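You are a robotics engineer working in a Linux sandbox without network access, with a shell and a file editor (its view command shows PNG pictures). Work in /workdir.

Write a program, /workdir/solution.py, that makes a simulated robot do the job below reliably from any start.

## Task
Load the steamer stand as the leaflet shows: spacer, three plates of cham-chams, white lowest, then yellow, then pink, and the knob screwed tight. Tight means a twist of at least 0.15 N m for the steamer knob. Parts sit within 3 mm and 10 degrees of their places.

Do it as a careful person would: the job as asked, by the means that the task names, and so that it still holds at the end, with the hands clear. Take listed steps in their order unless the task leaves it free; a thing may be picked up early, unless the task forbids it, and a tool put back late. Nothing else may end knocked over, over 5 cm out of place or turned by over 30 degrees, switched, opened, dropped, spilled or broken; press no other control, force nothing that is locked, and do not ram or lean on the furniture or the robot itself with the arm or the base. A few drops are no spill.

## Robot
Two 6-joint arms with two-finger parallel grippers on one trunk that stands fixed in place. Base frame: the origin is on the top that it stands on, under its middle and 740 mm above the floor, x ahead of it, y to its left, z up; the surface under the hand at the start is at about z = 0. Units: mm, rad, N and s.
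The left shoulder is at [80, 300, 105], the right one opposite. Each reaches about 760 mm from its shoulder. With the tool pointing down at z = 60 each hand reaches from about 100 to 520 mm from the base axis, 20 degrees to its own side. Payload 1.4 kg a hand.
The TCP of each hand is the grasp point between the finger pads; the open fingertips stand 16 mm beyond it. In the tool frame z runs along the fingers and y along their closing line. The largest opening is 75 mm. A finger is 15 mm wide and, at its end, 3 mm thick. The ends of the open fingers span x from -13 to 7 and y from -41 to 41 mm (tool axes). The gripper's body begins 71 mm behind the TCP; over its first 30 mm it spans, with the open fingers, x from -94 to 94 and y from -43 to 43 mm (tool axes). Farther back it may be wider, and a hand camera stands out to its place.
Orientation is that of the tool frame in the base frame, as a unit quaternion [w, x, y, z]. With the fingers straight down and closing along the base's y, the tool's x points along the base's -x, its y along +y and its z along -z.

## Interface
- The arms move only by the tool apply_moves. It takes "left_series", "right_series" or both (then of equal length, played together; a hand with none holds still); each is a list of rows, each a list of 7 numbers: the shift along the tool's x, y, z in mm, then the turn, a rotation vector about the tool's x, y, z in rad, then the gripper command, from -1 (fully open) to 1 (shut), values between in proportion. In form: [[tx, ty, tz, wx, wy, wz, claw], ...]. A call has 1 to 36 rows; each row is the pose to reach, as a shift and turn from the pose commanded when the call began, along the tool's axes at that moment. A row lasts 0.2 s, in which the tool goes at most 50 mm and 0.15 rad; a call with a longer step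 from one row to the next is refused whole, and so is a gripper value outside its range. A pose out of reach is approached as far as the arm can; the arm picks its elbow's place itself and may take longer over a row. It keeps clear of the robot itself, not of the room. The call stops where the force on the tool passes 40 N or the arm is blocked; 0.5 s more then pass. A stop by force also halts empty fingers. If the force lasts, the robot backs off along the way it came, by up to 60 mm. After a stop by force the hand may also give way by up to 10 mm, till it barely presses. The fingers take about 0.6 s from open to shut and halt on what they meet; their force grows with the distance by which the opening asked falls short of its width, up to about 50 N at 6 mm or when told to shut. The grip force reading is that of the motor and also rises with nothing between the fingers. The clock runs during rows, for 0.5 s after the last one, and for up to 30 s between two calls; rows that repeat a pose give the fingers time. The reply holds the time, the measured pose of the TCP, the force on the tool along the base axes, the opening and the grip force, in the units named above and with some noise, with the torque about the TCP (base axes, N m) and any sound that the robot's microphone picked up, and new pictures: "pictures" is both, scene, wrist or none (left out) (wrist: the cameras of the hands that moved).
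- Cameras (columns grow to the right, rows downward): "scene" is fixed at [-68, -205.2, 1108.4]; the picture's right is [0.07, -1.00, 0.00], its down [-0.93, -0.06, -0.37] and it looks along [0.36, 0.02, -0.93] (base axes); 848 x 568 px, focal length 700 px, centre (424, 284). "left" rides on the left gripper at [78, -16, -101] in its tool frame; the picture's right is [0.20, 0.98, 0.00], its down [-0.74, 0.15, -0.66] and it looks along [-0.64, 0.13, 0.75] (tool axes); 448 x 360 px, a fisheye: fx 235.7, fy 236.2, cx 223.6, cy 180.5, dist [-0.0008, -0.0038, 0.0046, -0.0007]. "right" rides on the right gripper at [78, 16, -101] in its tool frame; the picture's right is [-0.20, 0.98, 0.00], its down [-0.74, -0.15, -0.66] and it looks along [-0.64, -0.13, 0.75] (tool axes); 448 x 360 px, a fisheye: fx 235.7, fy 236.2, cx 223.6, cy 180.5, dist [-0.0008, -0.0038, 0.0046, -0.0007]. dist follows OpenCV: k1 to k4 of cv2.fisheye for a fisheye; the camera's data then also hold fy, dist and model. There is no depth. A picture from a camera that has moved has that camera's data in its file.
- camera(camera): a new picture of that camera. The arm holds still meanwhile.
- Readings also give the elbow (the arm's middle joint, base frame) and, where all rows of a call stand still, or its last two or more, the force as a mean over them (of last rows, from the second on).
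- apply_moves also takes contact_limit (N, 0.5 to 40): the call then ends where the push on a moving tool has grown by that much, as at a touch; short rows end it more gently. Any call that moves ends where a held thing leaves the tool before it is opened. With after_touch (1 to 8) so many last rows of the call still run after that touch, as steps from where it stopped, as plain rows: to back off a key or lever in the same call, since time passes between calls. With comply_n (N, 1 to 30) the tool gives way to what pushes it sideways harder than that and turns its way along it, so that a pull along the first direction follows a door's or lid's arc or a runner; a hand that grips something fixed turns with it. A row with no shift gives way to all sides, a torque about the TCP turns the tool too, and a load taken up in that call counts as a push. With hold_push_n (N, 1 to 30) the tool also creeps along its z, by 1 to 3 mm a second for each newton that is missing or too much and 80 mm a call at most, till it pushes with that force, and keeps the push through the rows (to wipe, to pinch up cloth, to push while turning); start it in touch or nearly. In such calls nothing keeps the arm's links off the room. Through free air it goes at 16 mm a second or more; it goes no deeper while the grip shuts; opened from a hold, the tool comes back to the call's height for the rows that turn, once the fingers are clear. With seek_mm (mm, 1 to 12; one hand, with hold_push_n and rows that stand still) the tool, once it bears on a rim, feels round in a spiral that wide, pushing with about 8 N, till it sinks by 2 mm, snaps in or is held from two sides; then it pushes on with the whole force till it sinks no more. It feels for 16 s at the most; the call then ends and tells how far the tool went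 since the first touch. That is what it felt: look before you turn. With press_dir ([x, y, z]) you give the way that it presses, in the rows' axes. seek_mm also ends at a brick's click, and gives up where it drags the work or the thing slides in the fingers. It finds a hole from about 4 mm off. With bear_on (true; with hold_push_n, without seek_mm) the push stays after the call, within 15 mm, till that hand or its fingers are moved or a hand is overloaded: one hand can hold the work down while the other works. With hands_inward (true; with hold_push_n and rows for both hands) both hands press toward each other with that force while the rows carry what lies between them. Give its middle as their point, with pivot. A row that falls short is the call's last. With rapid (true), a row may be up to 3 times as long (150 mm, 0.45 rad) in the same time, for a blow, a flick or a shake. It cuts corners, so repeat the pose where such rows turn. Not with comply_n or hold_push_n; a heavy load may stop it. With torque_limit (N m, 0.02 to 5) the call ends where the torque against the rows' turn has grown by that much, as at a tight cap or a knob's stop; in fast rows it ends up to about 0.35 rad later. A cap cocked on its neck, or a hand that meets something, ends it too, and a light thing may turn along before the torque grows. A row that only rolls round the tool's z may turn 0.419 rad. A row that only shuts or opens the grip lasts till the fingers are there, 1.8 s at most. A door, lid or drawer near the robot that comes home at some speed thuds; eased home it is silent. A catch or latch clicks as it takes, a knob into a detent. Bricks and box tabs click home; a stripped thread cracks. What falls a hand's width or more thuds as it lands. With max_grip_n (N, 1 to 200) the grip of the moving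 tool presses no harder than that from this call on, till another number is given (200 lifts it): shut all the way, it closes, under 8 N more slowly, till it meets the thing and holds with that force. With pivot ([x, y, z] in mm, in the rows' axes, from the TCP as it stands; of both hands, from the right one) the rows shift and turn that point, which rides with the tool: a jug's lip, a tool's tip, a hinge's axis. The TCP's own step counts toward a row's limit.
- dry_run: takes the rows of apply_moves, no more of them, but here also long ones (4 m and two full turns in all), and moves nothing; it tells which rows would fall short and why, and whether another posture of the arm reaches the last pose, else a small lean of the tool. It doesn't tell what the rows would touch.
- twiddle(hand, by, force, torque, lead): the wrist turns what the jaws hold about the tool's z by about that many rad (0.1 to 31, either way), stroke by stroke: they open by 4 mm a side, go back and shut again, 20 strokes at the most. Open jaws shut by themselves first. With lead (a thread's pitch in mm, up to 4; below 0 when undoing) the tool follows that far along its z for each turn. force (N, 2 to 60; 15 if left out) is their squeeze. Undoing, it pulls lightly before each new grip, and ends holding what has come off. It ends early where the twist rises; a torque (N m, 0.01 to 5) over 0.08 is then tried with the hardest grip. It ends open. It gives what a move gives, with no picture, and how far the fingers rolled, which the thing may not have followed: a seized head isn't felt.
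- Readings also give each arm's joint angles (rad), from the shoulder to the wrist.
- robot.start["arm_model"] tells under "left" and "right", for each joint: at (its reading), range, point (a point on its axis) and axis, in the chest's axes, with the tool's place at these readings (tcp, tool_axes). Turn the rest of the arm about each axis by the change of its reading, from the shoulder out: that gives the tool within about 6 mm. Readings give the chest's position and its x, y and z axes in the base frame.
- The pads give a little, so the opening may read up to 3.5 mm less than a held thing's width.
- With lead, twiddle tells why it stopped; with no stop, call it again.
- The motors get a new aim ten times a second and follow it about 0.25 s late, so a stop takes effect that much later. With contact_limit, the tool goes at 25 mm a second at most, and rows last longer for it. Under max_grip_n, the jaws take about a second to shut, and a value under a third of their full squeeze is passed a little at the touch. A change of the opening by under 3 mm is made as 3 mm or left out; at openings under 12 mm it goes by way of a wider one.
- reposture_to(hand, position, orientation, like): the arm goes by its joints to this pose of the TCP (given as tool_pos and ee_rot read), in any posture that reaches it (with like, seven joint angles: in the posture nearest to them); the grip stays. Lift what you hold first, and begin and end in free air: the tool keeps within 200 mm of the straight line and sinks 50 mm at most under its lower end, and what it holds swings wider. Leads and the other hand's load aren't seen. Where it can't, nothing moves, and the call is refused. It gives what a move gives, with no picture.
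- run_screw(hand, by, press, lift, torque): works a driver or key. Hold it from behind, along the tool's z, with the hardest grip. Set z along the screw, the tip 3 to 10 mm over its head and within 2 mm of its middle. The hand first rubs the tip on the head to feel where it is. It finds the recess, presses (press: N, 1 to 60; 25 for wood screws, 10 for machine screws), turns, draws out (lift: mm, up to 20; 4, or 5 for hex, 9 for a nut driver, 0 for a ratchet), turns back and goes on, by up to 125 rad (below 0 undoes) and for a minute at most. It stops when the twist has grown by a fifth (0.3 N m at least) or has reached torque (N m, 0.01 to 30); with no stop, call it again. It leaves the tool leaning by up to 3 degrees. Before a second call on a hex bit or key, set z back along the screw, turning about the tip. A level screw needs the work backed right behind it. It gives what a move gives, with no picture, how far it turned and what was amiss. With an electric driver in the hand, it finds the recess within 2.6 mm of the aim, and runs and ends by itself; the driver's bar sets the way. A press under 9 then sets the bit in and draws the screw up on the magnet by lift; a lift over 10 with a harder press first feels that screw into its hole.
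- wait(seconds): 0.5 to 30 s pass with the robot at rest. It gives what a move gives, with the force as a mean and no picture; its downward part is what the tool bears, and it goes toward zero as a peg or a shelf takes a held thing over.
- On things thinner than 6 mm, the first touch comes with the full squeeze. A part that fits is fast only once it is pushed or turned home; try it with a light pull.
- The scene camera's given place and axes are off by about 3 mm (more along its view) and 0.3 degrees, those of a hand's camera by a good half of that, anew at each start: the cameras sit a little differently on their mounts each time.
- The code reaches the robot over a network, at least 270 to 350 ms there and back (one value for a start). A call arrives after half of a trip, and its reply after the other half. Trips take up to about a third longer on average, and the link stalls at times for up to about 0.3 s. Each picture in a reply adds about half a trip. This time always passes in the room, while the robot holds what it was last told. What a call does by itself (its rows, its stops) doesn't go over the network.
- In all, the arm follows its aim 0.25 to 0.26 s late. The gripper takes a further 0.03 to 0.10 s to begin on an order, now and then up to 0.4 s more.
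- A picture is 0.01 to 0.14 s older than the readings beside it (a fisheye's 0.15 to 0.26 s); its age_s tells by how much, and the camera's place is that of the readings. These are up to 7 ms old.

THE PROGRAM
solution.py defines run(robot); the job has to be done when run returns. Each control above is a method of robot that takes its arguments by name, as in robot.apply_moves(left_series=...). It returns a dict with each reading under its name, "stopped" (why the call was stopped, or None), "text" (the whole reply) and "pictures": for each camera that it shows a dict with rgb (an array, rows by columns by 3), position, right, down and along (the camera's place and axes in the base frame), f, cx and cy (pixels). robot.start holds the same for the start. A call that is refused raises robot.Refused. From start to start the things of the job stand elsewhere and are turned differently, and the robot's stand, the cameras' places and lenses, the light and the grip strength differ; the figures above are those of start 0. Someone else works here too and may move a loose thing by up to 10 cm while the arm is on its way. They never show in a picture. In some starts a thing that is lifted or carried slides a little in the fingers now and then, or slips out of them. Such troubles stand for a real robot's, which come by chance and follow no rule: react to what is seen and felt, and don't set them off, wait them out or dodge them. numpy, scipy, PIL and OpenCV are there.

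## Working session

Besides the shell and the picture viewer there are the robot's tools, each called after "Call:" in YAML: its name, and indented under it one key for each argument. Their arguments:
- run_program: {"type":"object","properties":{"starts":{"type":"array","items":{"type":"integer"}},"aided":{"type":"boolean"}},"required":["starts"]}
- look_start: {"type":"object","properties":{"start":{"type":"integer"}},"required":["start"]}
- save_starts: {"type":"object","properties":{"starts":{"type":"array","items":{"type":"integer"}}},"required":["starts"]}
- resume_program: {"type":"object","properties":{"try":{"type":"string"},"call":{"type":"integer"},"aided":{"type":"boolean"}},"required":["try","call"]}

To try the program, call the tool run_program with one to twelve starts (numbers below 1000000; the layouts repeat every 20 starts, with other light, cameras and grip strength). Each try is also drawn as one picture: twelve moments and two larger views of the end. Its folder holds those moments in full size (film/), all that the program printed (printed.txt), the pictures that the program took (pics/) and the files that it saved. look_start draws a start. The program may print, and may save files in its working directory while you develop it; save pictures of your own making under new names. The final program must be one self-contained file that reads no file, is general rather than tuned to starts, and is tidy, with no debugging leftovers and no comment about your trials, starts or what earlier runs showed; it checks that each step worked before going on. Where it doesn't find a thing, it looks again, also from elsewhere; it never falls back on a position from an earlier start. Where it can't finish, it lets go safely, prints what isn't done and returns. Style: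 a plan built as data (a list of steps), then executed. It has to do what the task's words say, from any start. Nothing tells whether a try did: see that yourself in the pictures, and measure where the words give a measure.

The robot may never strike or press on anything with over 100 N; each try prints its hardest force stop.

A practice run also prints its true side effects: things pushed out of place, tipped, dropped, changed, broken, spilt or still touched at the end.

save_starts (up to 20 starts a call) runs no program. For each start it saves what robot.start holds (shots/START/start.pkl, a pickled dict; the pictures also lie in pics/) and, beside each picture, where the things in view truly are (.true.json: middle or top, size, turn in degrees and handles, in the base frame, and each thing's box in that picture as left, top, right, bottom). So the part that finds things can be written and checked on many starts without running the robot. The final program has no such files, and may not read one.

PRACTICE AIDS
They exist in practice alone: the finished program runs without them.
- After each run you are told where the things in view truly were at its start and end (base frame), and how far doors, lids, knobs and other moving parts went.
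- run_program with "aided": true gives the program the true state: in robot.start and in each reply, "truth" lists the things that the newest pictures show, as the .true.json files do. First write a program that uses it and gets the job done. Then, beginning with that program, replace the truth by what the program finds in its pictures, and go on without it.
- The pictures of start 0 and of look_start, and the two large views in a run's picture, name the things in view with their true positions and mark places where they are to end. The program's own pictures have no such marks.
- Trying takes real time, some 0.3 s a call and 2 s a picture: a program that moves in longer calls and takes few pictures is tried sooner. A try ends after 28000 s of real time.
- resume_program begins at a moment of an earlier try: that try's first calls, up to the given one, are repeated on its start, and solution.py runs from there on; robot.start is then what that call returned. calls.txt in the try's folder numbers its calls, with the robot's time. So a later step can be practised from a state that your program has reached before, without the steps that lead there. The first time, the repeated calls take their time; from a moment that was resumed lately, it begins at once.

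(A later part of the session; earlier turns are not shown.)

View /workdir/runs/053_start139/film.png

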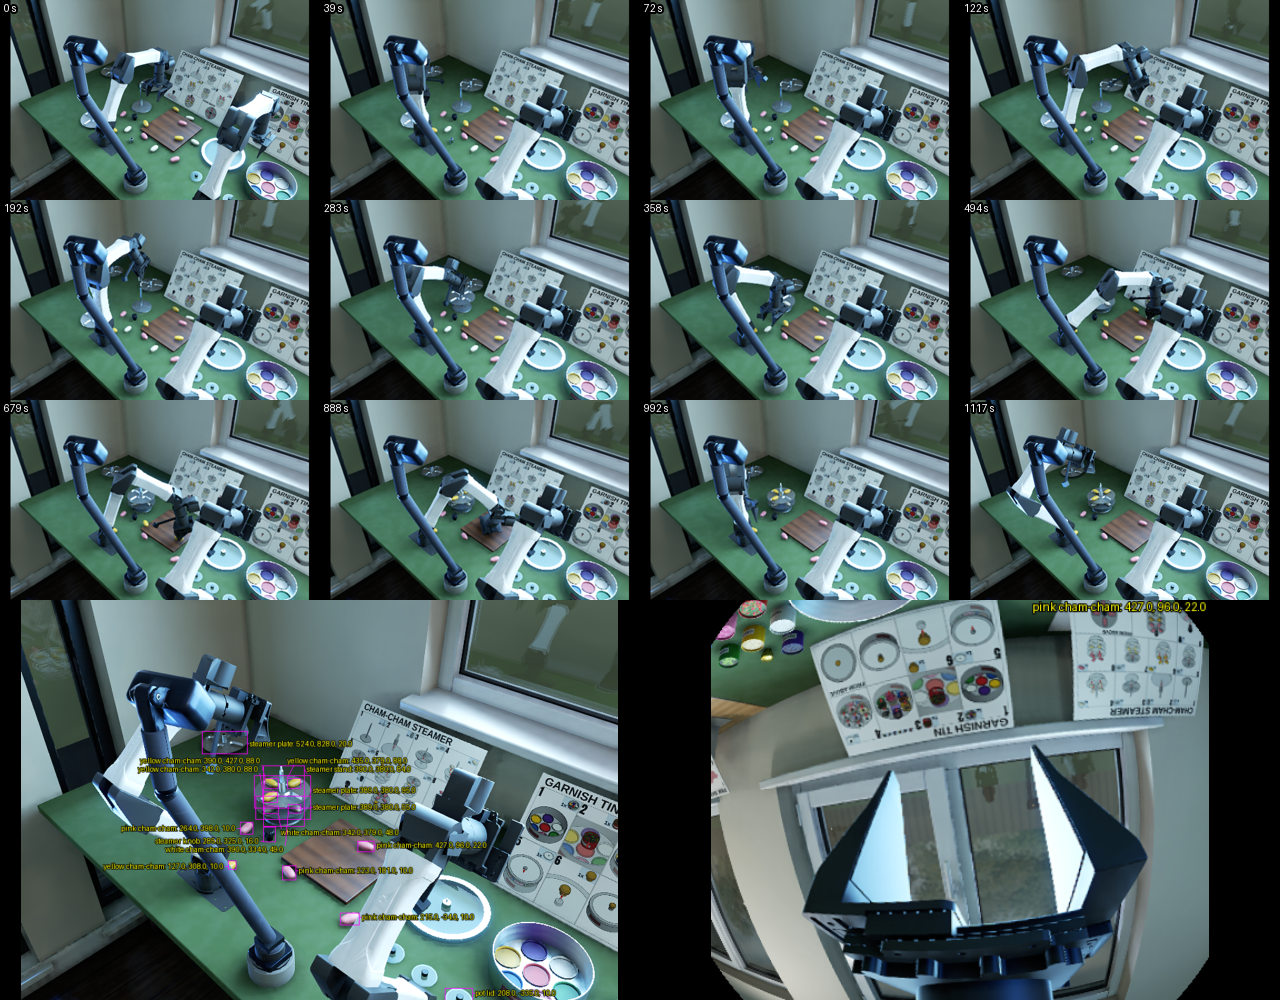

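```bash
cd /workdir/dev; ls ../runs/053_start139/pics/*.png | tail -30 | xargs -n1 basename | tr '\n' ' '; cat mp.py; cat src/i_job.py
```

```text
378_left.png 389_left.png 400_left.png 402_left.png 404_left.png 408_left.png 423_left.png 431_left.png 433_left.png 446_left.png 459_left.png 461_left.png 464_left.png 466_left.png 480_left.png 489_left.png 491_left.png 515_left.png 527_left.png 538_left.png 549_left.png 562_left.png 570_left.png 572_left.png 574_left.png 576_left.png 578_left.png 580_left.png 583_left.png 585_left.png import sys,glob,os,cv2,numpy as np
run,a,b=sys.argv[1],int(sys.argv[2]),int(sys.argv[3]); n=int(sys.argv[4]) if len(sys.argv)>4 else 20
F=sorted((int(os.path.basename(f).split('_')[0]),f) for f in glob.glob('../runs/%s/pics/*.png'%run) if 'scene' not in f)
F=[f for f in F if a<=f[0]<=b][:n]; I=[]
for k,f in F:
    im=cv2.resize(cv2.imread(f),(320,257),interpolation=cv2.INTER_AREA); cv2.putText(im,os.path.basename(f)[:-4],(3,14),0,0.5,(0,255,255),1); I.append(im)
while len(I)%5: I.append(0*I[0])
cv2.imwrite('v/a.png',np.vstack([np.hstack(I[i:i+5]) for i in range(0,len(I),5)]))


# ---------------------------------------------------------------- handling things

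SQUEEZE = {"sweet": 4.4, "spacer": 30, "plate": 200, "knob": 30}
PECKS = np.vstack([np.zeros(3), circle(1.8, 0, 6)[0], circle(3.6, 0, 10)[0]])
FLAT_WIDTH = 23.35
THREAD_START, PITCH = 161.0, 1.0 / (2 * math.pi)
TIGHTENING_TURN, OVERRUN = rad(47), rad(25)
TOWING_PUSH, RUNNING_PUSH, TIGHTENING_PUSH = 2.0, 3.0, 14.0


class Hands(Scout):
    """Picks things up and sets them down."""

    def __init__(self, room, eyes):
        super().__init__(room, eyes)
        self.planner = Planner(room, self)

    @property
    def stand(self):
        return self.room.one("stand")

    def sight_stack(self, arm):
        """Measure the stand, or the plate on top of it, with this arm's camera."""
        target = self.room.top or self.stand
        stack = [thing for thing in self.room.things if thing.stacked] + [self.stand]
        for count in (2, 3):
            views = self.tour(arm, target.at + 20 * UP, count, stack, (190, 230, 280))
            if sum(target in view.seen for view in views) >= count - 1:
                return
        self.eyes.find_stack(views + self.tour(arm, target.at, 3, stack, (300, 350, 400)))
        raise Setback(f"the {target} is not where it was")

    def glide(self, arm, T, step=8.0):
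        if not arm.slide(T, step):
            raise Setback(f"the {arm.side} hand was held up")

    def come_down(self, arm, T):
        self.glide(arm, backed_off(T, 8))
        arm.slide(T, 3, backed_off(T, 8))
        return arm.settle(T, 0.5, 6)

    def take(self, move):
        """Look at the thing once more from just above, grip it and lift it."""
        arm, thing = move.arm, move.thing
        planned, roll, colour = thing.T, thing.roll, thing.colour
        self.use(arm)
        above = backed_off(planned @ move.grasp, RISE)
        arm.width = max(looking_width(arm, above), move.opening)
        if thing not in self.look_from(arm, above).seen:
            self.find_again(arm, thing)
            arm.travel(above)
        turn = wrap(yaw_of(thing.T) - yaw_of(planned), math.pi if thing.kind == "sweet" else QUARTER)
        turn *= thing.kind in ("sweet", "plate")
        if (gap(thing.at, planned[:3, 3]) > 6 or abs(turn) > rad(15) or thing.colour != colour
                or (thing.roll != roll and thing.roll_is_sure)):
            raise Setback(f"the {thing} lies otherwise than thought")
        T = upright(thing.at, yaw_of(planned) + turn) @ move.grasp
        if arm.clearance(arm.reach(T), move.opening, [thing])[0] < -3:
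            raise Setback(f"something is in the way of the {thing}")
        arm.grip(move.opening)
        if norm(self.come_down(arm, T)) > 4:
            raise Setback(f"the hand cannot get down to the {thing}")
        opening = arm.grip(0, SQUEEZE[thing.kind], 8)
        if not GRASPS[thing.kind].width - 7 < opening < move.width + 4:
            self.let_go(arm, move.opening)
            raise Setback(f"the grip on the {thing} failed")
        if thing.kind == "sweet" and move.width == 2 * SWEET_HALVES[1] and not move.relay and opening < FLAT_WIDTH:
            thing.votes[0] = thing.votes.max() - 50
            self.let_go(arm, move.opening)
            raise Setback(f"the {thing} lies on its side")
        arm.held, arm.hold = thing, inverse(arm.T) @ thing.T
        arm.hold[1, 3] = 0.0
        thing.mark, thing.seats = None, []
        self.glide(arm, backed_off(T, RISE))

    def find_again(self, arm, thing):
        """Make sure of a thing that the last picture should have shown."""
        for view in self.tour(arm, thing.at, 3, [thing], until=lambda view: thing in view.seen or thing not in self.room.things):
            if thing in view.seen:
                return
        self.eyes.forget(thing)
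        raise Setback(f"the {thing} is not where it was")

    @staticmethod
    def check_grip(arm):
        if arm.opening < GRASPS[arm.held.kind].width - 8:
            raise Setback(f"the {arm.held} is no longer in the hand")

    def inspect(self, arm):
        """Measure how the held thing sits in the fingers."""
        view, thing = self.eyes.look(arm), arm.held
        self.check_grip(arm)
        clear = view if thing.kind == "plate" else view.unmasked().without([self.stand], thing.at)
        if fit := fit_held(clear, thing.kind, view.tool @ arm.hold):
            change = difference(inverse(view.tool) @ fit.T, arm.hold)
            trust = np.interp(norm(change[:3]), (3, 5.5), (0.35, 1)) if thing.kind == "sweet" else 1
            arm.hold = nudged(arm.hold, trust * change)
        return view

    def let_go(self, arm, opening):
        arm.grip(opening, 200, 3)
        arm.held = None
        arm.slide(backed_off(arm.T, 20), 6)

    def bring(self, move, goal):
        """Carry the held thing to just above its goal, and look at both."""
        move.arm.travel(backed_off(goal @ move.grasp, RISE + 2))
        return self.inspect(move.arm)

    def set_down(self, move, goal, level):
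        """Lower the held thing to its goal with the fingertips above the level, and let go of it."""
        arm, thing = move.arm, move.thing
        T = goal @ inverse(arm.hold)
        if thing.kind == "sweet":
            got = goal @ move.grasp @ arm.hold
            T = upright(goal[:3, 3], wrap(yaw_of(goal) - yaw_of(got), math.pi)) @ shifted(goal @ move.grasp, -got[:3, 3])
            T = shifted(T, max(15 * abs(got[2, 0]), 6 * thing.askew) * UP)
        T = landing(T, move.width, level)
        self.come_down(arm, T)
        self.check_grip(arm)
        self.let_go(arm, move.width + LETTING_GO)
        return T

    def put_aside(self, move):
        arm, thing, spot = move.arm, move.thing, move.goal[:3, 3]
        lies_flat = FLAT_WIDTH < arm.opening < 30
        self.bring(move, move.goal)
        if self.planner.elbow_room(thing, spot) < 14:
            raise Setback(f"the spot for the {thing} has been taken")
        T = self.set_down(move, move.goal, BOARD_TOP * (self.room.off_board(spot) < 0))
        thing.votes = 25.0 * (ROLLS == 0) * lies_flat
        self.room.put(thing, upright(spot, yaw_of(move.goal)))
        thing.stops.append(thing.T)
        self.look_back(arm, T)

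    def look_back(self, arm, T):
        """Rise from where a thing was set down, and look at it."""
        arm.width = looking_width(arm, backed_off(T, RISE))
        self.glide(arm, backed_off(T, RISE))
        return self.eyes.look(arm)

    def tow(self, plate, arm, T, shift):
        """Hook the shut fingers into a pocket of a plate that is too far off, and draw it nearer."""
        planned = plate.T
        arm.width = LOOKING
        if plate not in self.look_from(arm, backed_off(T, RISE)).seen:
            self.find_again(arm, plate)
            arm.travel(backed_off(T, RISE))
        if gap(plate.at, planned[:3, 3]) > 6 or abs(wrap(yaw_of(plate.T) - yaw_of(planned), QUARTER)) > rad(8):
            raise Setback("the plate lies otherwise than thought")
        arm.grip(0, SQUEEZE["sweet"], 5)
        self.come_down(arm, T)
        arm.slide(shifted(T, shift), 5, T, push=TOWING_PUSH)
        self.glide(arm, shifted(T, shift + RISE * UP))
        arm.grip(LOOKING, 200)
        plate.T = shifted(planned, shift)
        self.eyes.forget(plate)
        self.eyes.look(arm)

    def carry_stand(self, arm, T, shift):
        """Take the stand by its stud, bear its weight and set it down a little way off."""
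        stand, before = self.stand, self.stand.T
        weight = 9.81 * sum(MASS.get(thing.kind, SMALL_MASS) for thing in self.room.things if thing.stacked or thing is stand)
        self.sight_stack(arm)
        if gap(stand.at, before[:3, 3]) > 6:
            raise Setback("the stand is not where it was")
        T, arm.width = shifted(T, stand.at - before[:3, 3]), PEEPING
        arm.travel(backed_off(T, RISE))
        self.come_down(arm, T)
        if arm.grip(0, 200, 6) > 3:
            raised, along = np.r_[eased(10), np.ones(20), 1 - eased(10)], np.r_[np.zeros(12), eased(16), np.ones(12)]
            arm.send(arm.reach(shifted(T, np.outer(along, shift) + np.outer(raised, 8 * UP))), -weight * raised)
            self.room.move_stand(shifted(stand.T, (arm.T - T)[:3, 3] * (1, 1, 0)))
        self.let_go(arm, PEEPING)
        self.sight_stack(arm)

    def bring_stand_into_reach(self):
        for way in sorted((FOOT[arm.side] - self.stand.at for arm in self.arms), key=lambda way: abs(norm(way) - 380)):
            if moving := self.planner.stand_aside(way * np.sign(norm(way) - 330)):
                return self.carry_stand(*moving)
        raise Setback("neither hand can reach the place on the stand")

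    def shift(self, thing):
        """Move a thing to an open spot."""
        if not (move := self.planner.relay(thing)):
            raise Setback(f"no way to take hold of the {thing}")
        self.take(move)
        self.put_aside(move)

    def free_up(self, things):
        """Help things that cannot be taken: tow them, or move the stand or a neighbour away. Failing that, doubt them."""
        for thing in things:
            if self.room.top and gap(thing.parts()[0], self.stand.at).min() < PLATE_RIM + 35 and not thing.plate:
                if moving := self.planner.stand_aside(self.stand.at - thing.at, thing):
                    return self.carry_stand(*moving)
            if thing.kind == "plate" and min(gap(thing.at, foot) for foot in FOOT.values()) > 550:
                if towing := self.planner.tow(thing):
                    return self.tow(thing, *towing)
            for other in sorted(self.room.loose(), key=lambda other: other.distance(thing.at[None])[0]):
                if other is not thing and other.distance(thing.at[None])[0] < 60 and (move := self.planner.relay(other)):
                    self.take(move)
                    return self.put_aside(move)
        self.eyes.forget(things[0])
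        raise Setback(f"no way to take hold of the {things[0]}")

    def choose(self, candidates, base, places, onward):
        """A move that takes one of candidates() straight to one of the places on the base, and that place.
        Stops on the way are made first."""
        for _ in range(8):
            self.search()
            things, goals = candidates(), base.T @ places
            costs = {arm: onward(arm, goals) for arm in self.arms}
            if not any(np.isfinite(cost).any() for cost in costs.values()):
                self.bring_stand_into_reach()
            elif not (move := self.planner.best(things, goals, costs)):
                self.free_up(things)
            elif move.thing.kind == "sweet" and not move.thing.askew and self.make_sure_of_roll(move.thing):
                continue
            elif move.relay:
                self.take(move)
                self.put_aside(move)
            else:
                return move, places[norm(goals - move.goal, axis=(1, 2)).argmin()]
        raise Setback("no move was found")

    def get_clear(self):
        """Bring the hands into the clear and put down what they hold."""
        for arm in self.room.arms:
            thing = arm.held
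            if thing and arm.grip(0, rows=3) < GRASPS[thing.kind].width - 8:
                thing.T, arm.held = arm.T, None
                self.eyes.forget(thing)
            if not arm.held:
                arm.grip(max(arm.opening, 34), 200)
            for _ in range(12):
                above = backed_off(arm.T, 15)
                if arm.travel_clearance(arm.q)[0] > 2 or arm.leeway(arm.reach(above)) < 0 or not arm.slide(above):
                    break
            if arm.held:
                self.put_aside(self.planner.rid(arm))

    def recover(self):
        """After a setback: empty the hands, find what is lost and take stray cham-chams off the plates."""
        self.get_clear()
        self.search()
        for thing in self.room.loose("sweet"):
            if thing.plate:
                self.shift(thing)


class Job(Hands):
    """The steps of the leaflet. Each goes on from where an earlier attempt left off."""

    def survey(self):
        for arm in self.room.arms:
            if arm.T[2, 3] < 200:
                arm.slide(pose([*arm.T[:2, 3], 215], hand_axes(0, rad(30))), 15)
            arm.take_stock()
        self.calibrate()
        self.find_small_things()
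        self.eyes.anywhere = True

    def make_room(self):
        """Move away what the plates on the stand would cover or cut off."""
        for thing in self.room.loose():
            if thing.kind != "plate" and thing in self.room.things and self.planner.cut_off(thing):
                self.shift(thing)

    def bring_to_rod(self, kind):
        """Take a part and enter the stud in its bore. Returns the arm, and the tool's pose for a height and turn."""
        planner = self.planner

        def candidates():
            return [thing for thing in self.room.loose(kind) if planner.shaded(thing)] or self.room.loose(kind)

        move, _ = self.choose(candidates, self.stand, upright(ON_THE_ROD * UP, QUARTER * np.arange(4)),
                              lambda arm, goals: planner.onto_rod(arm, goals, kind))
        arm = move.arm
        if kind == "plate":
            self.sight_stack(arm)
        self.take(move)
        self.inspect(arm)
        if norm((move.grasp @ arm.hold)[:3, 3]) > 8:
            raise Setback(f"the {kind} has slid in the fingers")
        if kind != "plate":
            self.sight_stack(arm)
        yaw = yaw_of(move.goal) + wrap(yaw_of(self.stand.T) - yaw_of(move.goal), QUARTER)
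        arm.travel(upright([*self.stand.at[:2], OVER_THE_ROD], yaw) @ move.grasp)
        self.inspect(arm)
        if kind != "plate":
            yaw = yaw_of(arm.T @ arm.hold)
        for peck in PECKS:
            def at(height, turn=0.0, axis=self.stand.at + peck):
                return upright([*axis[:2], height], yaw + turn) @ inverse(arm.hold)

            self.glide(arm, at(STUD_TOP + 3), 4)
            arm.settle(at(STUD_TOP + 3), 0.5, 6)
            arm.slide(at(STUD_TOP - 11), 2, at(STUD_TOP + 3))
            if self.height(arm) < STUD_TOP - 3:
                return arm, at
        raise Setback(f"the {kind} does not go on the rod")

    @staticmethod
    def height(arm):
        return (arm.T @ arm.hold)[2, 3]

    def thread(self, kind, count):
        """Slide a spacer or plate down the square rod, turning it until its bore fits."""
        room = self.room
        while len(room.stacked(kind)) < count:
            arm, at = self.bring_to_rod(kind)
            thing, last = arm.held, at(STUD_TOP - 11)
            low, high = swing(arm, at(ROD_TOP), rad(52), arm.opening, [thing])
            sweep = [np.arange(0, end, np.copysign(0.14, end))[1:] for end in sorted((low, high), key=abs) if end]
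            for turn in [0, *(rad([6, -6, 12, -12]) if kind == "plate" else []), *np.concatenate([[], *sweep])]:
                arm.slide(at(ROD_TOP - 12, turn), 3, last)
                last = at(ROD_TOP - 12, turn)
                if self.height(arm) < ROD_TOP - 4:
                    break
            else:
                raise Setback(f"the {kind} does not slide down the rod")
            heights = np.arange(ROD_TOP - 12, room.next_seat, -2.0)
            free = arm.clearance(arm.reach(np.array([at(z, turn) for z in heights])), arm.opening + LETTING_GO,
                                 room.stacked("plate"))
            lowest = heights[max(np.argmax(np.r_[free < 1, True]) - 1, 0)]
            arm.slide(at(lowest, turn), 6, last)
            if self.height(arm) > lowest + 6:
                raise Setback(f"the {kind} sticks on the rod")
            self.room.move_stand(upright(self.stand.at, yaw_of(arm.T @ arm.hold)))
            room.stack(thing, pose(room.next_seat * UP))
            self.let_go(arm, arm.opening + LETTING_GO + 4)
            self.glide(arm, at(OVER_THE_ROD - 20, turn))
            arm.width = LOOKING
            self.sight_stack(arm)

    def sits_well(self, thing):
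        """Whether a cham-cham has been seen to lie true in a pocket of the top plate."""
        off = inverse(self.room.top.seat @ POCKETS) @ thing.seat
        return thing.seats and ((norm(off[:, :2, 3], axis=1) < 2.15) & (np.abs(wrap(yaw_of(off), math.pi)) < rad(7))).any()

    def check_seat(self, thing):
        """Look at a laid cham-cham from several sides if need be, and take it out again if it lies amiss."""
        enough, seat = len(thing.seats) + 3, thing.seat

        def decided(view=None):
            return self.sits_well(thing) or len(thing.seats) >= enough

        for arm in sorted(self.arms, key=lambda arm: arm.parked):
            if not decided():
                self.tour(arm, thing.at, 3, [thing], (190, 230), until=decided)
        if len(thing.seats) >= 3 and not self.sits_well(thing):
            self.room.put(thing, thing.T, self.room.top)
            if self.planner.relay(thing):
                raise Setback(f"a {thing} does not sit in its pocket")
            print(f"A {thing} seems to lie a little off its place and cannot be taken out again.")
            self.room.stack(thing, seat)

    def fill(self, colour):
        """Lay the four cham-chams of a colour in the top plate's pockets."""
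        room, top = self.room, self.room.top
        while len(laid := room.stacked("sweet", colour)) < len(POCKETS):
            empty = np.array([P for P in POCKETS if all(gap((top.T @ P)[:3, 3], other.at) > 20 for other in laid)])
            pockets = np.concatenate([empty, empty @ upright((0, 0, 0), math.pi)])
            move, pocket = self.choose(lambda: room.loose("sweet", colour), top, pockets, self.planner.into_pockets)
            self.take(move)
            if top not in (view := self.bring(move, top.T @ pocket)).seen:
                self.sight_stack(move.arm)
                view = self.bring(move, top.T @ pocket)
            goal = (view.place(top) if top in view.seen else top.T) @ pocket
            T = self.set_down(move, goal, goal[2, 3] - pocket[2, 3] + PLATE_TOP)
            room.stack(move.thing, top.seat @ pocket)
            self.look_back(move.arm, T)
        for thing in laid:
            self.check_seat(thing)

    def start_knob(self):
        """Set the knob on the stud."""
        if not self.room.stacked("knob"):
            arm, at = self.bring_to_rod("knob")
            self.room.stack(arm.held, pose(THREAD_START * UP))
            self.let_go(arm, KNOB_OPENING)
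            self.glide(arm, at(OVER_THE_ROD + 10))

    def watch_knob(self, arm):
        """Look at the knob and the top plate. Returns that plate's turn, and whether the knob still stands high."""
        view, knob = self.eyes.look(arm), self.room.one("knob")
        fit = fit_knob(view.unmasked(), upright([*knob.at[:2], THREAD_START - 3]), loose(0.7, 3, 0.01))
        if fit and fit.at[2] > knob.seat[2, 3] + 2:
            self.room.stack(knob, pose(fit.at[2] * UP))
        return pink_yaw(view, self.room.top.at), bool(fit) and fit.at[2] > self.room.next_seat + 2.5

    def screw(self):
        """Turn the knob down stroke by stroke. It is tight once the stand, pressed to the table, turns along.
        The strokes are measured out so that a single one clamps the plates, which rattle when half clamped."""
        room, knob = self.room, self.room.one("knob")
        arm, grasp, low, high = self.planner.strokes(knob)
        self.sight_stack(arm)

        def at(turn):
            return upright(knob.at, turn) @ grasp

        def twist(end, push=0.0):
            start = wrap(yaw_of(arm.T) - yaw_of(grasp))
            turns = np.r_[[start] * 3, start + (end - start) * eased(2 + int(abs(end - start) / 0.09)), [end] * 3]
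            ramp = np.minimum(np.arange(1, len(turns) + 1), np.arange(len(turns))[::-1]) / 3
            arm.send(arm.reach(at(turns)), push * np.minimum(ramp, 1))
            return start - wrap(yaw_of(arm.T) - yaw_of(grasp))

        arm.width = KNOB_OPENING
        arm.travel(backed_off(at(high), RISE))
        self.come_down(arm, at(high))
        yaw, full = self.watch_knob(arm)[0], high - low
        for _ in range(60):
            left = max((knob.seat[2, 3] - room.next_seat) / PITCH + TIGHTENING_TURN, 0) + OVERRUN
            stroke = min(left, full) if left < full + rad(8) else np.clip(left - full, rad(15), full)
            pressed = left - stroke < rad(75)
            if arm.grip(0, 50, 4) < 26:
                raise Setback("the knob is not on the stud")
            turned_by = twist(high - stroke, TIGHTENING_PUSH if pressed else RUNNING_PUSH)
            room.stack(knob, shifted(knob.seat, -PITCH * turned_by * UP))
            arm.grip(KNOB_OPENING, 200, 3)
            twist(high)
            before, (yaw, stands_high) = yaw, self.watch_knob(arm)
            if abs(wrap(yaw - before, QUARTER)) > rad(8):
                if stands_high:
                    raise Stuck("the knob jams on the stud")
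                if pressed:
                    room.move_stand(self.stand.T @ upright((0, 0, 0), wrap(yaw - yaw_of(room.top.T), QUARTER)))
                    return self.glide(arm, backed_off(arm.T, RISE))
                room.stack(knob, pose((room.next_seat - PITCH * rad(25)) * UP))
            arm.settle(at(high), 0.8, 2)
        raise Stuck("the knob does not get tight")

    def clear_hands(self):
        for arm in self.room.arms:
            arm.width = 0 if arm.held else WIDEST
            arm.park()
```

```bash
cd /workdir/dev; cat src/c_arm.py src/b_room.py
```

```text
# ---------------------------------------------------------------- an arm

# How an arm differs from its readings: joint zeros, shift and tilt of its foot, shift and turn of its
# camera, and the flex per N m of the four joints that bear weight. What is usual, and how far it strays.
ZERO, FOOT_SHIFT, FOOT_TILT, EYE_SHIFT, EYE_TURN, FLEX = (
    slice(a, b) for a, b in ((0, 6), (6, 9), (9, 11), (11, 14), (14, 17), (17, 21)))
USUAL = np.r_[np.zeros(6), 0, 0, -2, rad([0, -0.9]), np.zeros(6), rad([0.065, 0.1, 0.3, 0.5])]
STRAY = np.r_[rad([0.7, 0.7, 0.9, 3, 2, 4]), 15, 10, 6, rad([0.3, 0.4]), 1.5, 1.5, 1.5, rad([0.15] * 3),
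              rad([0.02, 0.06, 0.12, 0.2])]
SWING_PLAY, WRIST_PLAY, DEAD_BAND = rad(0.125), rad(0.07), rad(0.45)
MASS, SMALL_MASS = {"plate": 0.1, "stand": 0.3}, 0.02
WIDEST, TRAVEL_FLOOR, TRAVEL_GAP = 75.0, 36.0, 10.0
FOLDED = rad([0, -38, -5, 78, 0, 0])
JOINT_REACH = np.array([400, 350, 300, 200, 170, 110.0])
STIFFNESS = np.array([80, 80, 80, 10, 10, 10.0])
FRICTION, FRICTION_PER_TORQUE, LEAD_GAIN = rad([0.28, 0.12, 0.08, 0.14, 0.16, 0.16]), rad(0.025), 2.5


def camera_of(picture):
    u, _, vt = np.linalg.svd(np.array([picture["right"], picture["down"], picture["along"]], float).T)
    return pose(picture["position"], u @ vt)


def eased(count):
    """Shares of a way that start and end gently."""
    t = np.arange(1, count + 1) / count
    return t - 0.12 * np.sin(2 * math.pi * t)


class Arm:
    """Moves one arm. Poses and joint angles are the true ones, as far as the calibration knows them."""

    def __init__(self, robot, side, room):
        self.robot, self.side, self.room = robot, side, room
        self.errors = USUAL.copy()
        self.held, self.hold = None, None
        self.width, self.squeeze = WIDEST, 200
        self.rng = np.random.default_rng(0)
        self.note(robot.start)
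        self.aim, self.swing = self.read, self.motors[0]
        self.first_motors, self.parked, self.barred = self.motors, False, []
        self.told_eye = inverse(self.read) @ camera_of(robot.start["pictures"][side])

    # -- from readings to the truth and back

    def note(self, reply):
        w, x, y, z = reply[f"{self.side}_ee_rot"]
        self.reply, self.opening = reply, reply[f"{self.side}_opening"]
        self.read = pose(reply[f"{self.side}_tool_pos"], Rotation.from_quat([x, y, z, w]).as_matrix())
        self.motors = joints_for(pose(FOOT[self.side]), self.read)

    @property
    def foot(self):
        return pose(FOOT[self.side] + self.errors[FOOT_SHIFT], rot([*self.errors[FOOT_TILT], 0]))

    @property
    def eye(self):
        return nudged(self.told_eye, np.r_[self.errors[EYE_SHIFT], self.errors[EYE_TURN]])

    @property
    def load(self):
        return MASS.get(self.held.kind, SMALL_MASS) if self.held else 0.0

    @property
    def state(self):
        return self.motors, np.clip(self.swing - self.motors[0], -SWING_PLAY, SWING_PLAY), self.load

    def give(self, q, load):
        """By how much the links lie beyond the motors' readings, and the torques that cause it."""
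        torques = gravity_torques(q, load)
        give = np.zeros_like(q) + self.errors[ZERO]
        give[..., 1:5] += self.errors[FLEX] * torques[..., 1:5]
        give[..., 3:5] += WRIST_PLAY * np.tanh(torques[..., 3:5] / 0.05)
        return give, torques

    def joints(self, motors, slack, load):
        give, torques = self.give(motors + self.errors[ZERO], load)
        return motors + give + np.multiply.outer(slack, np.eye(6)[0]), torques

    @property
    def q(self):
        return self.joints(*self.state)[0]

    @property
    def T(self):
        return chain(self.foot, self.q)[0]

    def reach(self, T):
        return joints_for(self.foot, T)

    def leeway(self, q):
        """How far the joints are from their limits; negative where they can't get there."""
        zero = self.errors[ZERO]
        least = np.minimum(q - LOWEST - np.maximum(zero, 0), HIGHEST + np.minimum(zero + 0.02, zero) - q)
        return np.nan_to_num(np.minimum(least, HIGHEST + 0.03 - q).min(-1), nan=-1.0)

    # -- keeping clear

    def clearance(self, q, opening=None, skip=(), floor=0.0, cargo=None):
        """The least gap to the room, -99 where out of reach. Gaps to what the robot forbids itself count less."""
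        q, opening = np.atleast_2d(q), opening or self.width or self.opening
        free, valid = np.full(len(q), -99.0), self.leeway(q) > 0
        if not valid.any():
            return free
        spheres = hand_spheres(self.side, opening)
        if cargo:
            shape = cargo[0].spheres()
            spheres = np.vstack([spheres, np.c_[carry(cargo[1], shape[:, :3]), shape[:, 3]]])
        points, radii, _ = arm_spheres(self.foot, q[valid], spheres)
        own = self.own_clearance(q[valid], spheres)
        free[valid] = np.minimum(self.room.clearance(points, radii, (*skip, self.held), floor),
                                 np.where(own > 1, 2 + own / 4, own - 1))
        return free

    def own_clearance(self, q, spheres):
        """How far the arm is from where the robot, going by its readings, stops to keep clear of itself."""
        other = next(side for side in FOOT if side != self.side)
        points, radii, places = arm_spheres(pose(FOOT[self.side]), q - self.errors[ZERO], spheres)
        hand, sizes, large = points[:, :len(spheres)], spheres[:, 3] - 12 * (spheres[:, 0] > 25), radii > 12
        gaps = [from_segment(hand, places[:, 1:2], places[:, 2:3]) - sizes - 45, from_foot(hand, self.side) - sizes - 5,
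                from_foot(points, other) - radii - 35]
        gaps += [norm(points[:, large] - centre, axis=-1) - radii[large] - size - 20
                 for centre, size in zip(*arm_spheres(pose(FOOT[other]), FOLDED, hand_spheres(other, WIDEST))[:2]) if size > 16]
        gaps += [norm((q[:, None] - refused) * JOINT_REACH, axis=-1) - 30 for refused in self.barred]
        return np.hstack(gaps).min(1)

    def travel_clearance(self, q):
        return self.clearance(q, floor=TRAVEL_FLOOR, cargo=self.held and (self.held, self.hold))

    def route(self, goal):
        """Joint angles to pass through on a clear way to the goal (a lazy road map)."""
        start = self.q
        start = np.where(self.leeway(start) > 0, start, self.inside(start))
        ends = self.travel_clearance(np.array([start, goal]))
        for count in (0, 120, 400):
            share = np.clip(self.rng.uniform(-0.8, 1.8, (count, 1)) + self.rng.normal(0, 0.25, (count, 6)), 0, 1)
            lift = self.rng.random((count, 1)) * (self.rng.random((count, 6)) * [1, -0.9, -0.9, 1, 0, 0]
                                                  - [0.5, 0, -0.2, 0.5, 0, 0])
            nodes = self.inside(start + share * (goal - start) + lift * (1 + count / 400))
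            nodes = np.vstack([start, goal, nodes[self.travel_clearance(nodes) > TRAVEL_GAP + 3]])
            lengths = norm((nodes[:, None] - nodes) * JOINT_REACH, axis=-1) + 30
            passed = set()
            for _ in range(300):
                before = dijkstra(lengths, indices=1, return_predecessors=True)[1]
                if before[0] < 0:
                    break
                way = [0]
                while way[-1] != 1:
                    way.append(before[way[-1]])
                for a, b in zip(way, way[1:]):
                    if (a, b) not in passed:
                        t = np.linspace(0, 1, 2 + int(lengths[a, b] / 12))
                        q = nodes[a] + t[:, None] * (nodes[b] - nodes[a])
                        from_ends = norm((q[:, None] - nodes[:2]) * JOINT_REACH, axis=-1)
                        needed = np.minimum((ends - 1.5 + 0.1 * from_ends).min(1), TRAVEL_GAP)
                        if (self.travel_clearance(q) < needed).any():
                            lengths[a, b] = lengths[b, a] = 0
                            break
                        passed.add((a, b))
                else:
                    return nodes[way]
        raise Setback(f"no clear way for the {self.side} arm")

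    def inside(self, q):
        zero = self.errors[ZERO]
        return np.clip(q, LOWEST + np.maximum(zero, 0) + 0.005, HIGHEST + np.minimum(zero, 0.03) - 0.005)

    # -- moving

    def send(self, path, push=0.0, **options):
        """Play true joint angles, a row each, pushing down with `push` N. Tells whether they were played out.
        The command leads each joint by what friction and play take up."""
        path = np.array(path)
        give, torques = self.give(path, self.load)
        bands = FRICTION + FRICTION_PER_TORQUE * np.abs(torques)
        lead, leads = -self.state[1] * np.eye(6)[0], []
        for step, band in zip(np.diff(path, axis=0, prepend=self.q[None]), bands):
            lead = np.clip(lead + LEAD_GAIN * step, -band, band)
            leads.append(lead)
        tools, places, axes = chain(self.foot, path)
        flex = levers(tools[:, :3, 3], places, axes) * (np.reshape(push, (-1, 1)) - 9.81 * self.load) / STIFFNESS
        return self.send_aims(chain(pose(FOOT[self.side]), path - give + leads + flex)[0], **options)

    def send_aims(self, aims, **options):
        steps, last, self.parked = [], self.aim, False
        for aim in aims:
            step = difference(aim, last)
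            count = 1 + int(max(norm(step[:3]) / 48, norm(step[3:]) / 0.145))
            steps += [nudged(last, step * (k + 1) / count) for k in range(count)]
            last = aim
        for first in range(0, len(steps), 36):
            part = np.array(steps[first:first + 36])
            claw = np.full(len(part), max(1 - 2 * self.width / WIDEST, -1))
            rows = np.c_[difference(inverse(self.aim) @ part, np.eye(4)), claw].tolist()
            reply = self.robot.apply_moves(**{f"{self.side}_series": rows}, max_grip_n=self.squeeze, **options)
            self.note(reply)
            self.aim = part[-1]
            if reply["stopped"] or "out of reach" in reply["text"]:
                self.take_stock()
                self.barred += [self.q] * (not reply["stopped"])
                return False
            for swing in joints_for(pose(FOOT[self.side]), part)[:, 0]:
                self.swing = np.clip(self.swing, swing - SWING_PLAY - DEAD_BAND, swing + SWING_PLAY + DEAD_BAND)
            self.swing = self.motors[0] + self.state[1]
        return True

    def take_stock(self):
        """Make the commanded pose, from which all rows count, exactly the one where the hand is read."""
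        self.aim, side = self.read, self.side
        with contextlib.suppress(self.robot.Refused):
            self.note(self.robot.reposture_to(hand=side, position=self.reply[f"{side}_tool_pos"],
                                              orientation=self.reply[f"{side}_ee_rot"]))
        self.swing = self.motors[0] + self.state[1]

    def travel(self, T):
        self.travel_to(self.reach(T))

    def travel_to(self, goal):
        """Go to these joint angles; where the robot refuses one way, by another."""
        for _ in range(4):
            if self.leeway(goal) < 0 or any(norm((goal - q) * JOINT_REACH) < 30 for q in self.barred):
                raise Setback(f"a pose is out of the {self.side} arm's reach")
            way, path, refusals = self.route(goal), [], len(self.barred)
            for a, b in zip(way, way[1:]):
                tools = chain(self.foot, a + np.linspace(0, 1, 9)[:, None] * (b - a))[0]
                steps = norm(difference(tools[1:], tools[:-1]).reshape(-1, 2, 3), axis=2) / (27, 0.082)
                path += list(a + eased(2 + int(8 * steps.max()))[:, None] * (b - a))
            if self.send(path):
                return
            if len(self.barred) == refusals:
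                break
        raise Setback(f"the {self.side} arm was held up on its way")

    def park(self):
        if not self.parked:
            self.travel_to(FOLDED)
            self.take_stock()
            self.parked = True

    def line(self, start, end, step):
        change = difference(end, start)
        count = 1 + int(max(norm(change[:3]), norm(change[3:]) * 150) / step)
        return self.reach(nudged(start, change * eased(count)[:, None]))

    def slide(self, T, step=8.0, start=None, **options):
        """Go straight to T, by about `step` mm a row."""
        path = self.line(self.T if start is None else start, T, step)
        if np.isnan(path).any():
            raise Setback(f"a straight move is out of the {self.side} arm's reach")
        return self.send(path, **options)

    def settle(self, T, within, tries):
        """Nudge the hand until it is truly at T. Returns the shift that is left."""
        goal = aim = self.reach(T)
        for attempt in range(tries + 1):
            miss = difference(T, self.T)
            if attempt == tries or np.isnan(goal).any() or norm(miss * [1, 1, 0.6, 30, 30, 20]) < within:
                return miss[:3]
            aim = aim + 0.15 * (goal - self.q)
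            self.send([aim])

    def grip(self, width, squeeze=None, rows=2):
        """Set the opening (mm); with 0 the fingers shut on what is there with `squeeze` N."""
        self.width, self.squeeze = width, squeeze or self.squeeze
        self.send_aims([self.aim] * rows)
        return self.opening

    def look(self):
        self.send_aims([self.aim], pictures="wrist")
        picture = self.reply["pictures"][self.side]
        axes = camera_of(picture)[:3, :3] @ self.told_eye[:3, :3].T
        self.motors = joints_for(pose(FOOT[self.side]), pose(self.read[:3, 3], axes))
        if self.held:
            self.held.T = self.T @ self.hold
        return View(picture, self)


# ---------------------------------------------------------------- calibration

Sighting = namedtuple("Sighting", "arm state mark seen weight height period")


class Calibration:
    """Fits both arms' errors and the landmarks' places to all sightings so far."""

    def __init__(self, arms):
        self.arms, self.sightings = arms, []

    def add(self, view, mark, T, spread, height, period):
        """`view` showed something at T, with that covariance, which sits `height` above the landmark."""
        spread = spread + np.diag(np.r_[0.3, 0.3, 0.3, rad([0.15, 0.15, 0.15])]**2)
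        weight = np.linalg.cholesky(np.linalg.inv(spread)).T
        self.sightings.append(Sighting(view.arm, view.state, mark, inverse(view.T) @ T, weight, height, period))

    @staticmethod
    def slopes(arm, states, seen=None):
        """Where poses in the arm's camera (else its tool) lie, and how that changes with each error."""
        q, torques = arm.joints(*map(np.array, zip(*states)))
        tool, places, axes = chain(arm.foot, q)
        T = tool if seen is None else tool @ arm.eye @ seen

        def turning(about, points):
            moved = np.cross(about, T[:, None, :3, 3] - points)
            return np.swapaxes(np.concatenate(np.broadcast_arrays(moved, about), -1), 1, 2)

        J = np.zeros((len(q), 6, len(USUAL)))
        J[..., ZERO] = turning(axes, places)
        J[..., FLEX] = J[..., 1:5] * torques[:, None, 1:5]
        J[:, :3, FOOT_SHIFT] = np.eye(3)
        J[..., FOOT_TILT] = turning(np.eye(3)[:2], places[:, :1])
        if seen is not None:
            J[:, :3, EYE_SHIFT] = tool[:, :3, :3]
            J[..., EYE_TURN] = turning(np.swapaxes(tool[:, :3, :3], 1, 2), (tool @ arm.eye)[:, None, :3, 3])
        return T, J

    def priors(self, arm):
        """Errors are near the usual, and small in the tool's place where the arm began."""
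        T, J = self.slopes(arm, [(arm.first_motors, 0.0, 0.0)])
        off = T[0, :3, 3] - chain(pose(FOOT[arm.side]), arm.first_motors)[0][:3, 3]
        return np.r_[(arm.errors - USUAL) / STRAY, off / 2.5], np.vstack([np.diag(1 / STRAY), J[0, :3] / 2.5])

    def misses(self, arm, sightings, tolerance):
        """The weighted misses of an arm's sightings, and their slopes by its errors and the landmark's place."""
        _, states, marks, seen, weight, heights, periods = zip(*sightings)
        T, J = self.slopes(arm, states, np.array(seen))
        places = np.array([mark.place for mark in marks])
        yaws = yaw_of(T) - wrap(yaw_of(T) - places[:, 3], np.array(periods))
        miss = np.array(weight) @ difference(T, upright(places[:, :3] + np.outer(heights, UP), yaws))[..., None]
        trust = 1 / np.sqrt(1 + (norm(miss, axis=1, keepdims=True) / tolerance)**2)
        J = np.concatenate([J, np.tile(-np.eye(6)[:, [0, 1, 2, 5]], (len(J), 1, 1))], -1)
        return trust * miss, trust * np.array(weight) @ J

    def solve(self, tolerances=(30, 4, 4)):
        n, marks = len(USUAL), list(dict.fromkeys(sighting.mark for sighting in self.sightings))
        column = {arm: np.arange(n) + n * k for k, arm in enumerate(self.arms)}
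        column |= {mark: np.arange(4) + n * len(self.arms) + 4 * k for k, mark in enumerate(marks)}
        size = n * len(self.arms) + 4 * len(marks)
        for tolerance in tolerances:
            normal, pull = 1e-6 * np.eye(size), np.zeros(size)
            for mark in marks:
                k = column[mark][2]
                normal[k, k], pull[k] = mark.doubt**-2, (mark.height - mark.place[2]) / mark.doubt**2
            for arm in self.arms:
                miss, J = self.priors(arm)
                normal[np.ix_(column[arm], column[arm])] += J.T @ J
                pull[column[arm]] -= J.T @ miss
                if sightings := [sighting for sighting in self.sightings if sighting.arm is arm]:
                    miss, J = self.misses(arm, sightings, tolerance)
                    columns = np.array([np.r_[column[arm], column[sighting.mark]] for sighting in sightings])
                    np.add.at(normal, (columns[:, :, None], columns[:, None]), np.swapaxes(J, 1, 2) @ J)
                    np.add.at(pull, columns, -(J * miss).sum(1))
            step = np.linalg.solve(normal, pull)
            for arm in self.arms:
                arm.errors += step[column[arm]]
            for mark in marks:
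                mark.place += step[column[mark]]


# ---------------------------------------------------------------- the things and the room

PLATE_RIM, PLATE_TOP, POCKET_FLOOR, POCKET_OUT, HUB_HEIGHT = 80.0, 10.2, 3.2, 46.0, 40.0
BASE_RIM, SPACER_SEAT, ROD_TOP, STUD_TOP = 60.0, 11.0, 152.0, 168.0
SLEEVE_RADIUS, SPACER_HEIGHT, BORE_HALF = 9.0, 24.0, 4.2
KNOB_RADIUS, KNOB_HEIGHT = 16.0, 32.0
SWEET_HALVES = np.array([23.0, 12.0, 10.0])
BOARD_HALF, BOARD_TOP = 120.0, 12.0

# The ways a cham-cham can lie, as rolls about its length, and the height of its middle in each.
ROLLS, ROLL_HEIGHTS = rad([0, 47, -47, 90]), np.array([10.0, 11.7, 11.7, 12.0])

# Each kind as cylinders (radius, bottom, top) about its own z; a cham-cham is a capsule about its x.
CYLINDERS = {
    "stand": [(BASE_RIM, 0, 9), (5.7, 0, STUD_TOP)],
    "plate": [(PLATE_RIM, 0, PLATE_TOP), (SLEEVE_RADIUS, 0, HUB_HEIGHT)],
    "spacer": [(SLEEVE_RADIUS, 0, SPACER_HEIGHT)],
    "knob": [(KNOB_RADIUS, 0, KNOB_HEIGHT)],
    "stack": [(PLATE_RIM, 33, 140), (KNOB_RADIUS, 0, 190)],
}


def turned(*rings):
    """Points on a round part, from rings of (radius, height)."""
    return np.vstack([circle(radius, height, 36)[0] for radius, height in rings])


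def sweet_cloud():
    """Points on a cham-cham, a blunt ellipsoid."""
    along, around = grid(np.linspace(-QUARTER, QUARTER, 29), np.arange(28) * math.pi / 14).T
    way = np.c_[np.sin(along), np.cos(along) * np.cos(around), np.cos(along) * np.sin(around)]
    return way / norm(np.c_[way[:, 0], norm(way[:, 1:], 2.3, axis=1)], 2.5, axis=1)[:, None] * SWEET_HALVES


CLOUDS = {
    "sweet": sweet_cloud(),
    "spacer": turned((SLEEVE_RADIUS, 0), (SLEEVE_RADIUS, SPACER_HEIGHT)),
    "knob": turned((13, 16), (15.6, 18.5), (15.6, 29), (13, KNOB_HEIGHT)),
    "neck": turned((9.8, 0), (9.8, 16)),
}
POCKETS = upright(POCKET_OUT * flat(QUARTER * np.arange(4)) + (POCKET_FLOOR + SWEET_HALVES[2]) * UP, QUARTER * np.arange(4))


class Landmark:
    """A place where something rests for a while; sightings of it also calibrate the arms."""

    def __init__(self, T, height=0.0, doubt=0.2):
        self.place, self.height, self.doubt = np.array([*T[:2, 3], height, yaw_of(T)]), height, doubt

    @property
    def T(self):
        return upright(self.place[:3], self.place[3])


class Thing:
    """It rests at its `mark`, or is held, or sits at its `seat` in the stand's frame (`seats`: as measured)."""

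    def __init__(self, kind, T, colour=None):
        self.kind, self.colour, self.T = kind, colour, T
        self.mark, self.seat, self.seats, self.stops, self.hues, self.plain_sights = None, None, [], [], [], 0
        self.bed, self.plate, self.askew, self.votes = 0.0, None, False, np.zeros(len(ROLLS))

    def __str__(self):
        return f"{self.colour} cham-cham" if self.colour else self.kind

    @property
    def at(self):
        return self.T[:3, 3]

    @property
    def size(self):
        return 24.0 if self.kind == "sweet" else CYLINDERS[self.kind][0][0]

    @property
    def stacked(self):
        return self.seat is not None

    @property
    def roll(self):
        return 0.0 if self.askew else ROLLS[self.votes.argmax()]

    @property
    def roll_is_sure(self):
        return np.diff(np.sort(self.votes))[-1] >= 12

    def distance(self, points):
        x, y, z = np.moveaxis(carry(inverse(self.T), points), -1, 0)
        if self.kind == "sweet":
            return np.sqrt(np.maximum(np.abs(x) - 11, 0)**2 + y**2 + (1.15 * z)**2) - 12
        if self.kind == "board":
            return outside(outside(np.abs(x) - BOARD_HALF, np.abs(y) - BOARD_HALF), z - BOARD_TOP + 4)
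        out = np.hypot(x, y)
        return np.min([outside(out - r, np.maximum(low - z, z - high)) for r, low, high in CYLINDERS[self.kind]], 0)

    def parts(self):
        """The convex clouds of points that make it up."""
        if self.kind == "sweet":
            return [carry(self.T, CLOUDS["sweet"][::5])]
        return [carry(self.T, turned((r, low), (r, high))) for r, low, high in CYLINDERS.get(self.kind, ())]

    def spheres(self):
        if self.kind == "sweet":
            return np.array([(x, 0, 0, 11) for x in (-12, 0, 12)], float)
        r, low, high = CYLINDERS[self.kind][-1]
        core = [(0, 0, z, r + 1) for z in np.arange(low + r, high, r)]
        r, low, high = CYLINDERS[self.kind][0]
        disc = [(*(out * flat(a))[:2], high / 2, 7) for out in np.arange(r - 6, 20, -18)
                for a in np.linspace(0, 2 * math.pi, int(out / 2.5), endpoint=False)]
        return np.array(core + disc, float)


class Room:
    """What the arms must keep clear of: the things, the walls, low clutter and upright cards."""

    CELL, CLUTTER, FAR = 4.0, 50.0, 505.0
    SPOTS = grid(np.arange(-100, 800, CELL), np.arange(-900, 1000, CELL), [0]).reshape(225, 475, 3)

    def __init__(self):
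        self.things, self.arms, self.found_at = [], [], []
        self.left_wall, self.back_wall = 420.0, 740.0
        by_a_foot = np.min([gap(self.SPOTS, foot) for foot in FOOT.values()], 0) < 130
        self.heights = np.where(by_a_foot, 0, STUD_TOP + 4)
        self.to_cards = self.FAR - self.SPOTS[..., 0]

    def all(self, kind, colour=None):
        return [t for t in self.things if t.kind == kind and colour in (None, t.colour)]

    def one(self, kind):
        return next(iter(self.all(kind)), None)

    def loose(self, kind=None, colour=None):
        return [t for t in self.things if t.kind not in ("stand", "board") and t.mark
                and kind in (None, t.kind) and colour in (None, t.colour)]

    def stacked(self, kind, colour=None):
        return [t for t in self.all(kind, colour) if t.stacked]

    @property
    def top(self):
        return max(self.stacked("plate"), key=lambda plate: plate.seat[2, 3], default=None)

    @property
    def next_seat(self):
        """The height at which the next part will sit on the rod."""
        return SPACER_SEAT + SPACER_HEIGHT * len(self.stacked("spacer")) + HUB_HEIGHT * len(self.stacked("plate"))

    def off_board(self, points):
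        """How far outside the board's edge the points lie."""
        if not (board := self.one("board")):
            return np.full(np.shape(points)[:-1], 999.0)
        return outside(*np.moveaxis(np.abs(carry(inverse(board.T), points))[..., :2] - BOARD_HALF, -1, 0))

    def lay(self, thing):
        """Work out what a resting thing lies on, and so how high it is."""
        off = self.off_board(carry(thing.T, [(0, 0, 0), (-12, 0, 0), (12, 0, 0)]))
        thing.bed = BOARD_TOP * (off[0] < -4)
        thing.askew = thing.kind == "sweet" and off[0] >= -4 and off.min() < 17
        height = thing.bed + (ROLL_HEIGHTS[thing.votes.argmax()] if thing.kind == "sweet" else 0)
        thing.mark.height, thing.mark.doubt = (13.0, 3.0) if thing.askew else (height, 0.5 if thing.kind == "sweet" else 0.2)
        if thing.plate:
            pockets = carry(thing.plate.T, POCKETS[:, :3, 3])
            thing.askew, sunk = True, gap(pockets, thing.at).min() < 6
            thing.mark.height, thing.mark.doubt = (pockets[0, 2], 1.0) if sunk else (pockets[0, 2] + 6, 3.0)

    def put(self, thing, T, plate=None):
        thing.T, thing.seat, thing.mark, thing.plate = T, None, Landmark(T, T[2, 3]), plate
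        self.lay(thing)

    def stack(self, thing, seat):
        thing.T, thing.seat, thing.mark = self.one("stand").T @ seat, seat, None

    def move_stand(self, T):
        self.one("stand").mark = Landmark(T)
        self.update()

    def update(self):
        """Bring each thing to where its landmark, or the stand's, now is."""
        for thing in sorted(self.things, key=lambda thing: thing.stacked):
            if thing.mark:
                thing.T = thing.mark.T
                self.lay(thing)
            elif thing.stacked:
                thing.T = self.one("stand").T @ thing.seat

    def cells(self, points):
        index = np.round((points - self.SPOTS[0, 0]) / self.CELL).astype(int)
        return tuple(np.clip(index[..., k], 0, self.SPOTS.shape[k] - 1) for k in (0, 1))

    def clearance(self, points, radii, skip=(), floor=0.0):
        """The least gap between each set of spheres and the room. The cards lean back."""
        x, y, z = np.moveaxis(points, -1, 0)
        ground = self.heights[self.cells(points)]
        cards = np.maximum(self.to_cards[self.cells(points - z[..., None] * (0.2, 0, 0))], z - 280)
        free = np.min([z - floor, self.left_wall - y, self.back_wall - x, np.hypot(x, y) - 55,
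                       np.where(ground > 0, z - ground, 99), cards], 0)
        low, high = points.reshape(-1, 3).min(0), points.reshape(-1, 3).max(0)
        for thing in self.things:
            reach = 80 + {"board": 170, "stand": 170, "stack": 190, "plate": 80}.get(thing.kind, 32)
            if thing not in skip and (thing.at > low - reach).all() and (thing.at < high + reach).all():
                free = np.minimum(free, thing.distance(points))
        return (free - radii).min(-1)
```

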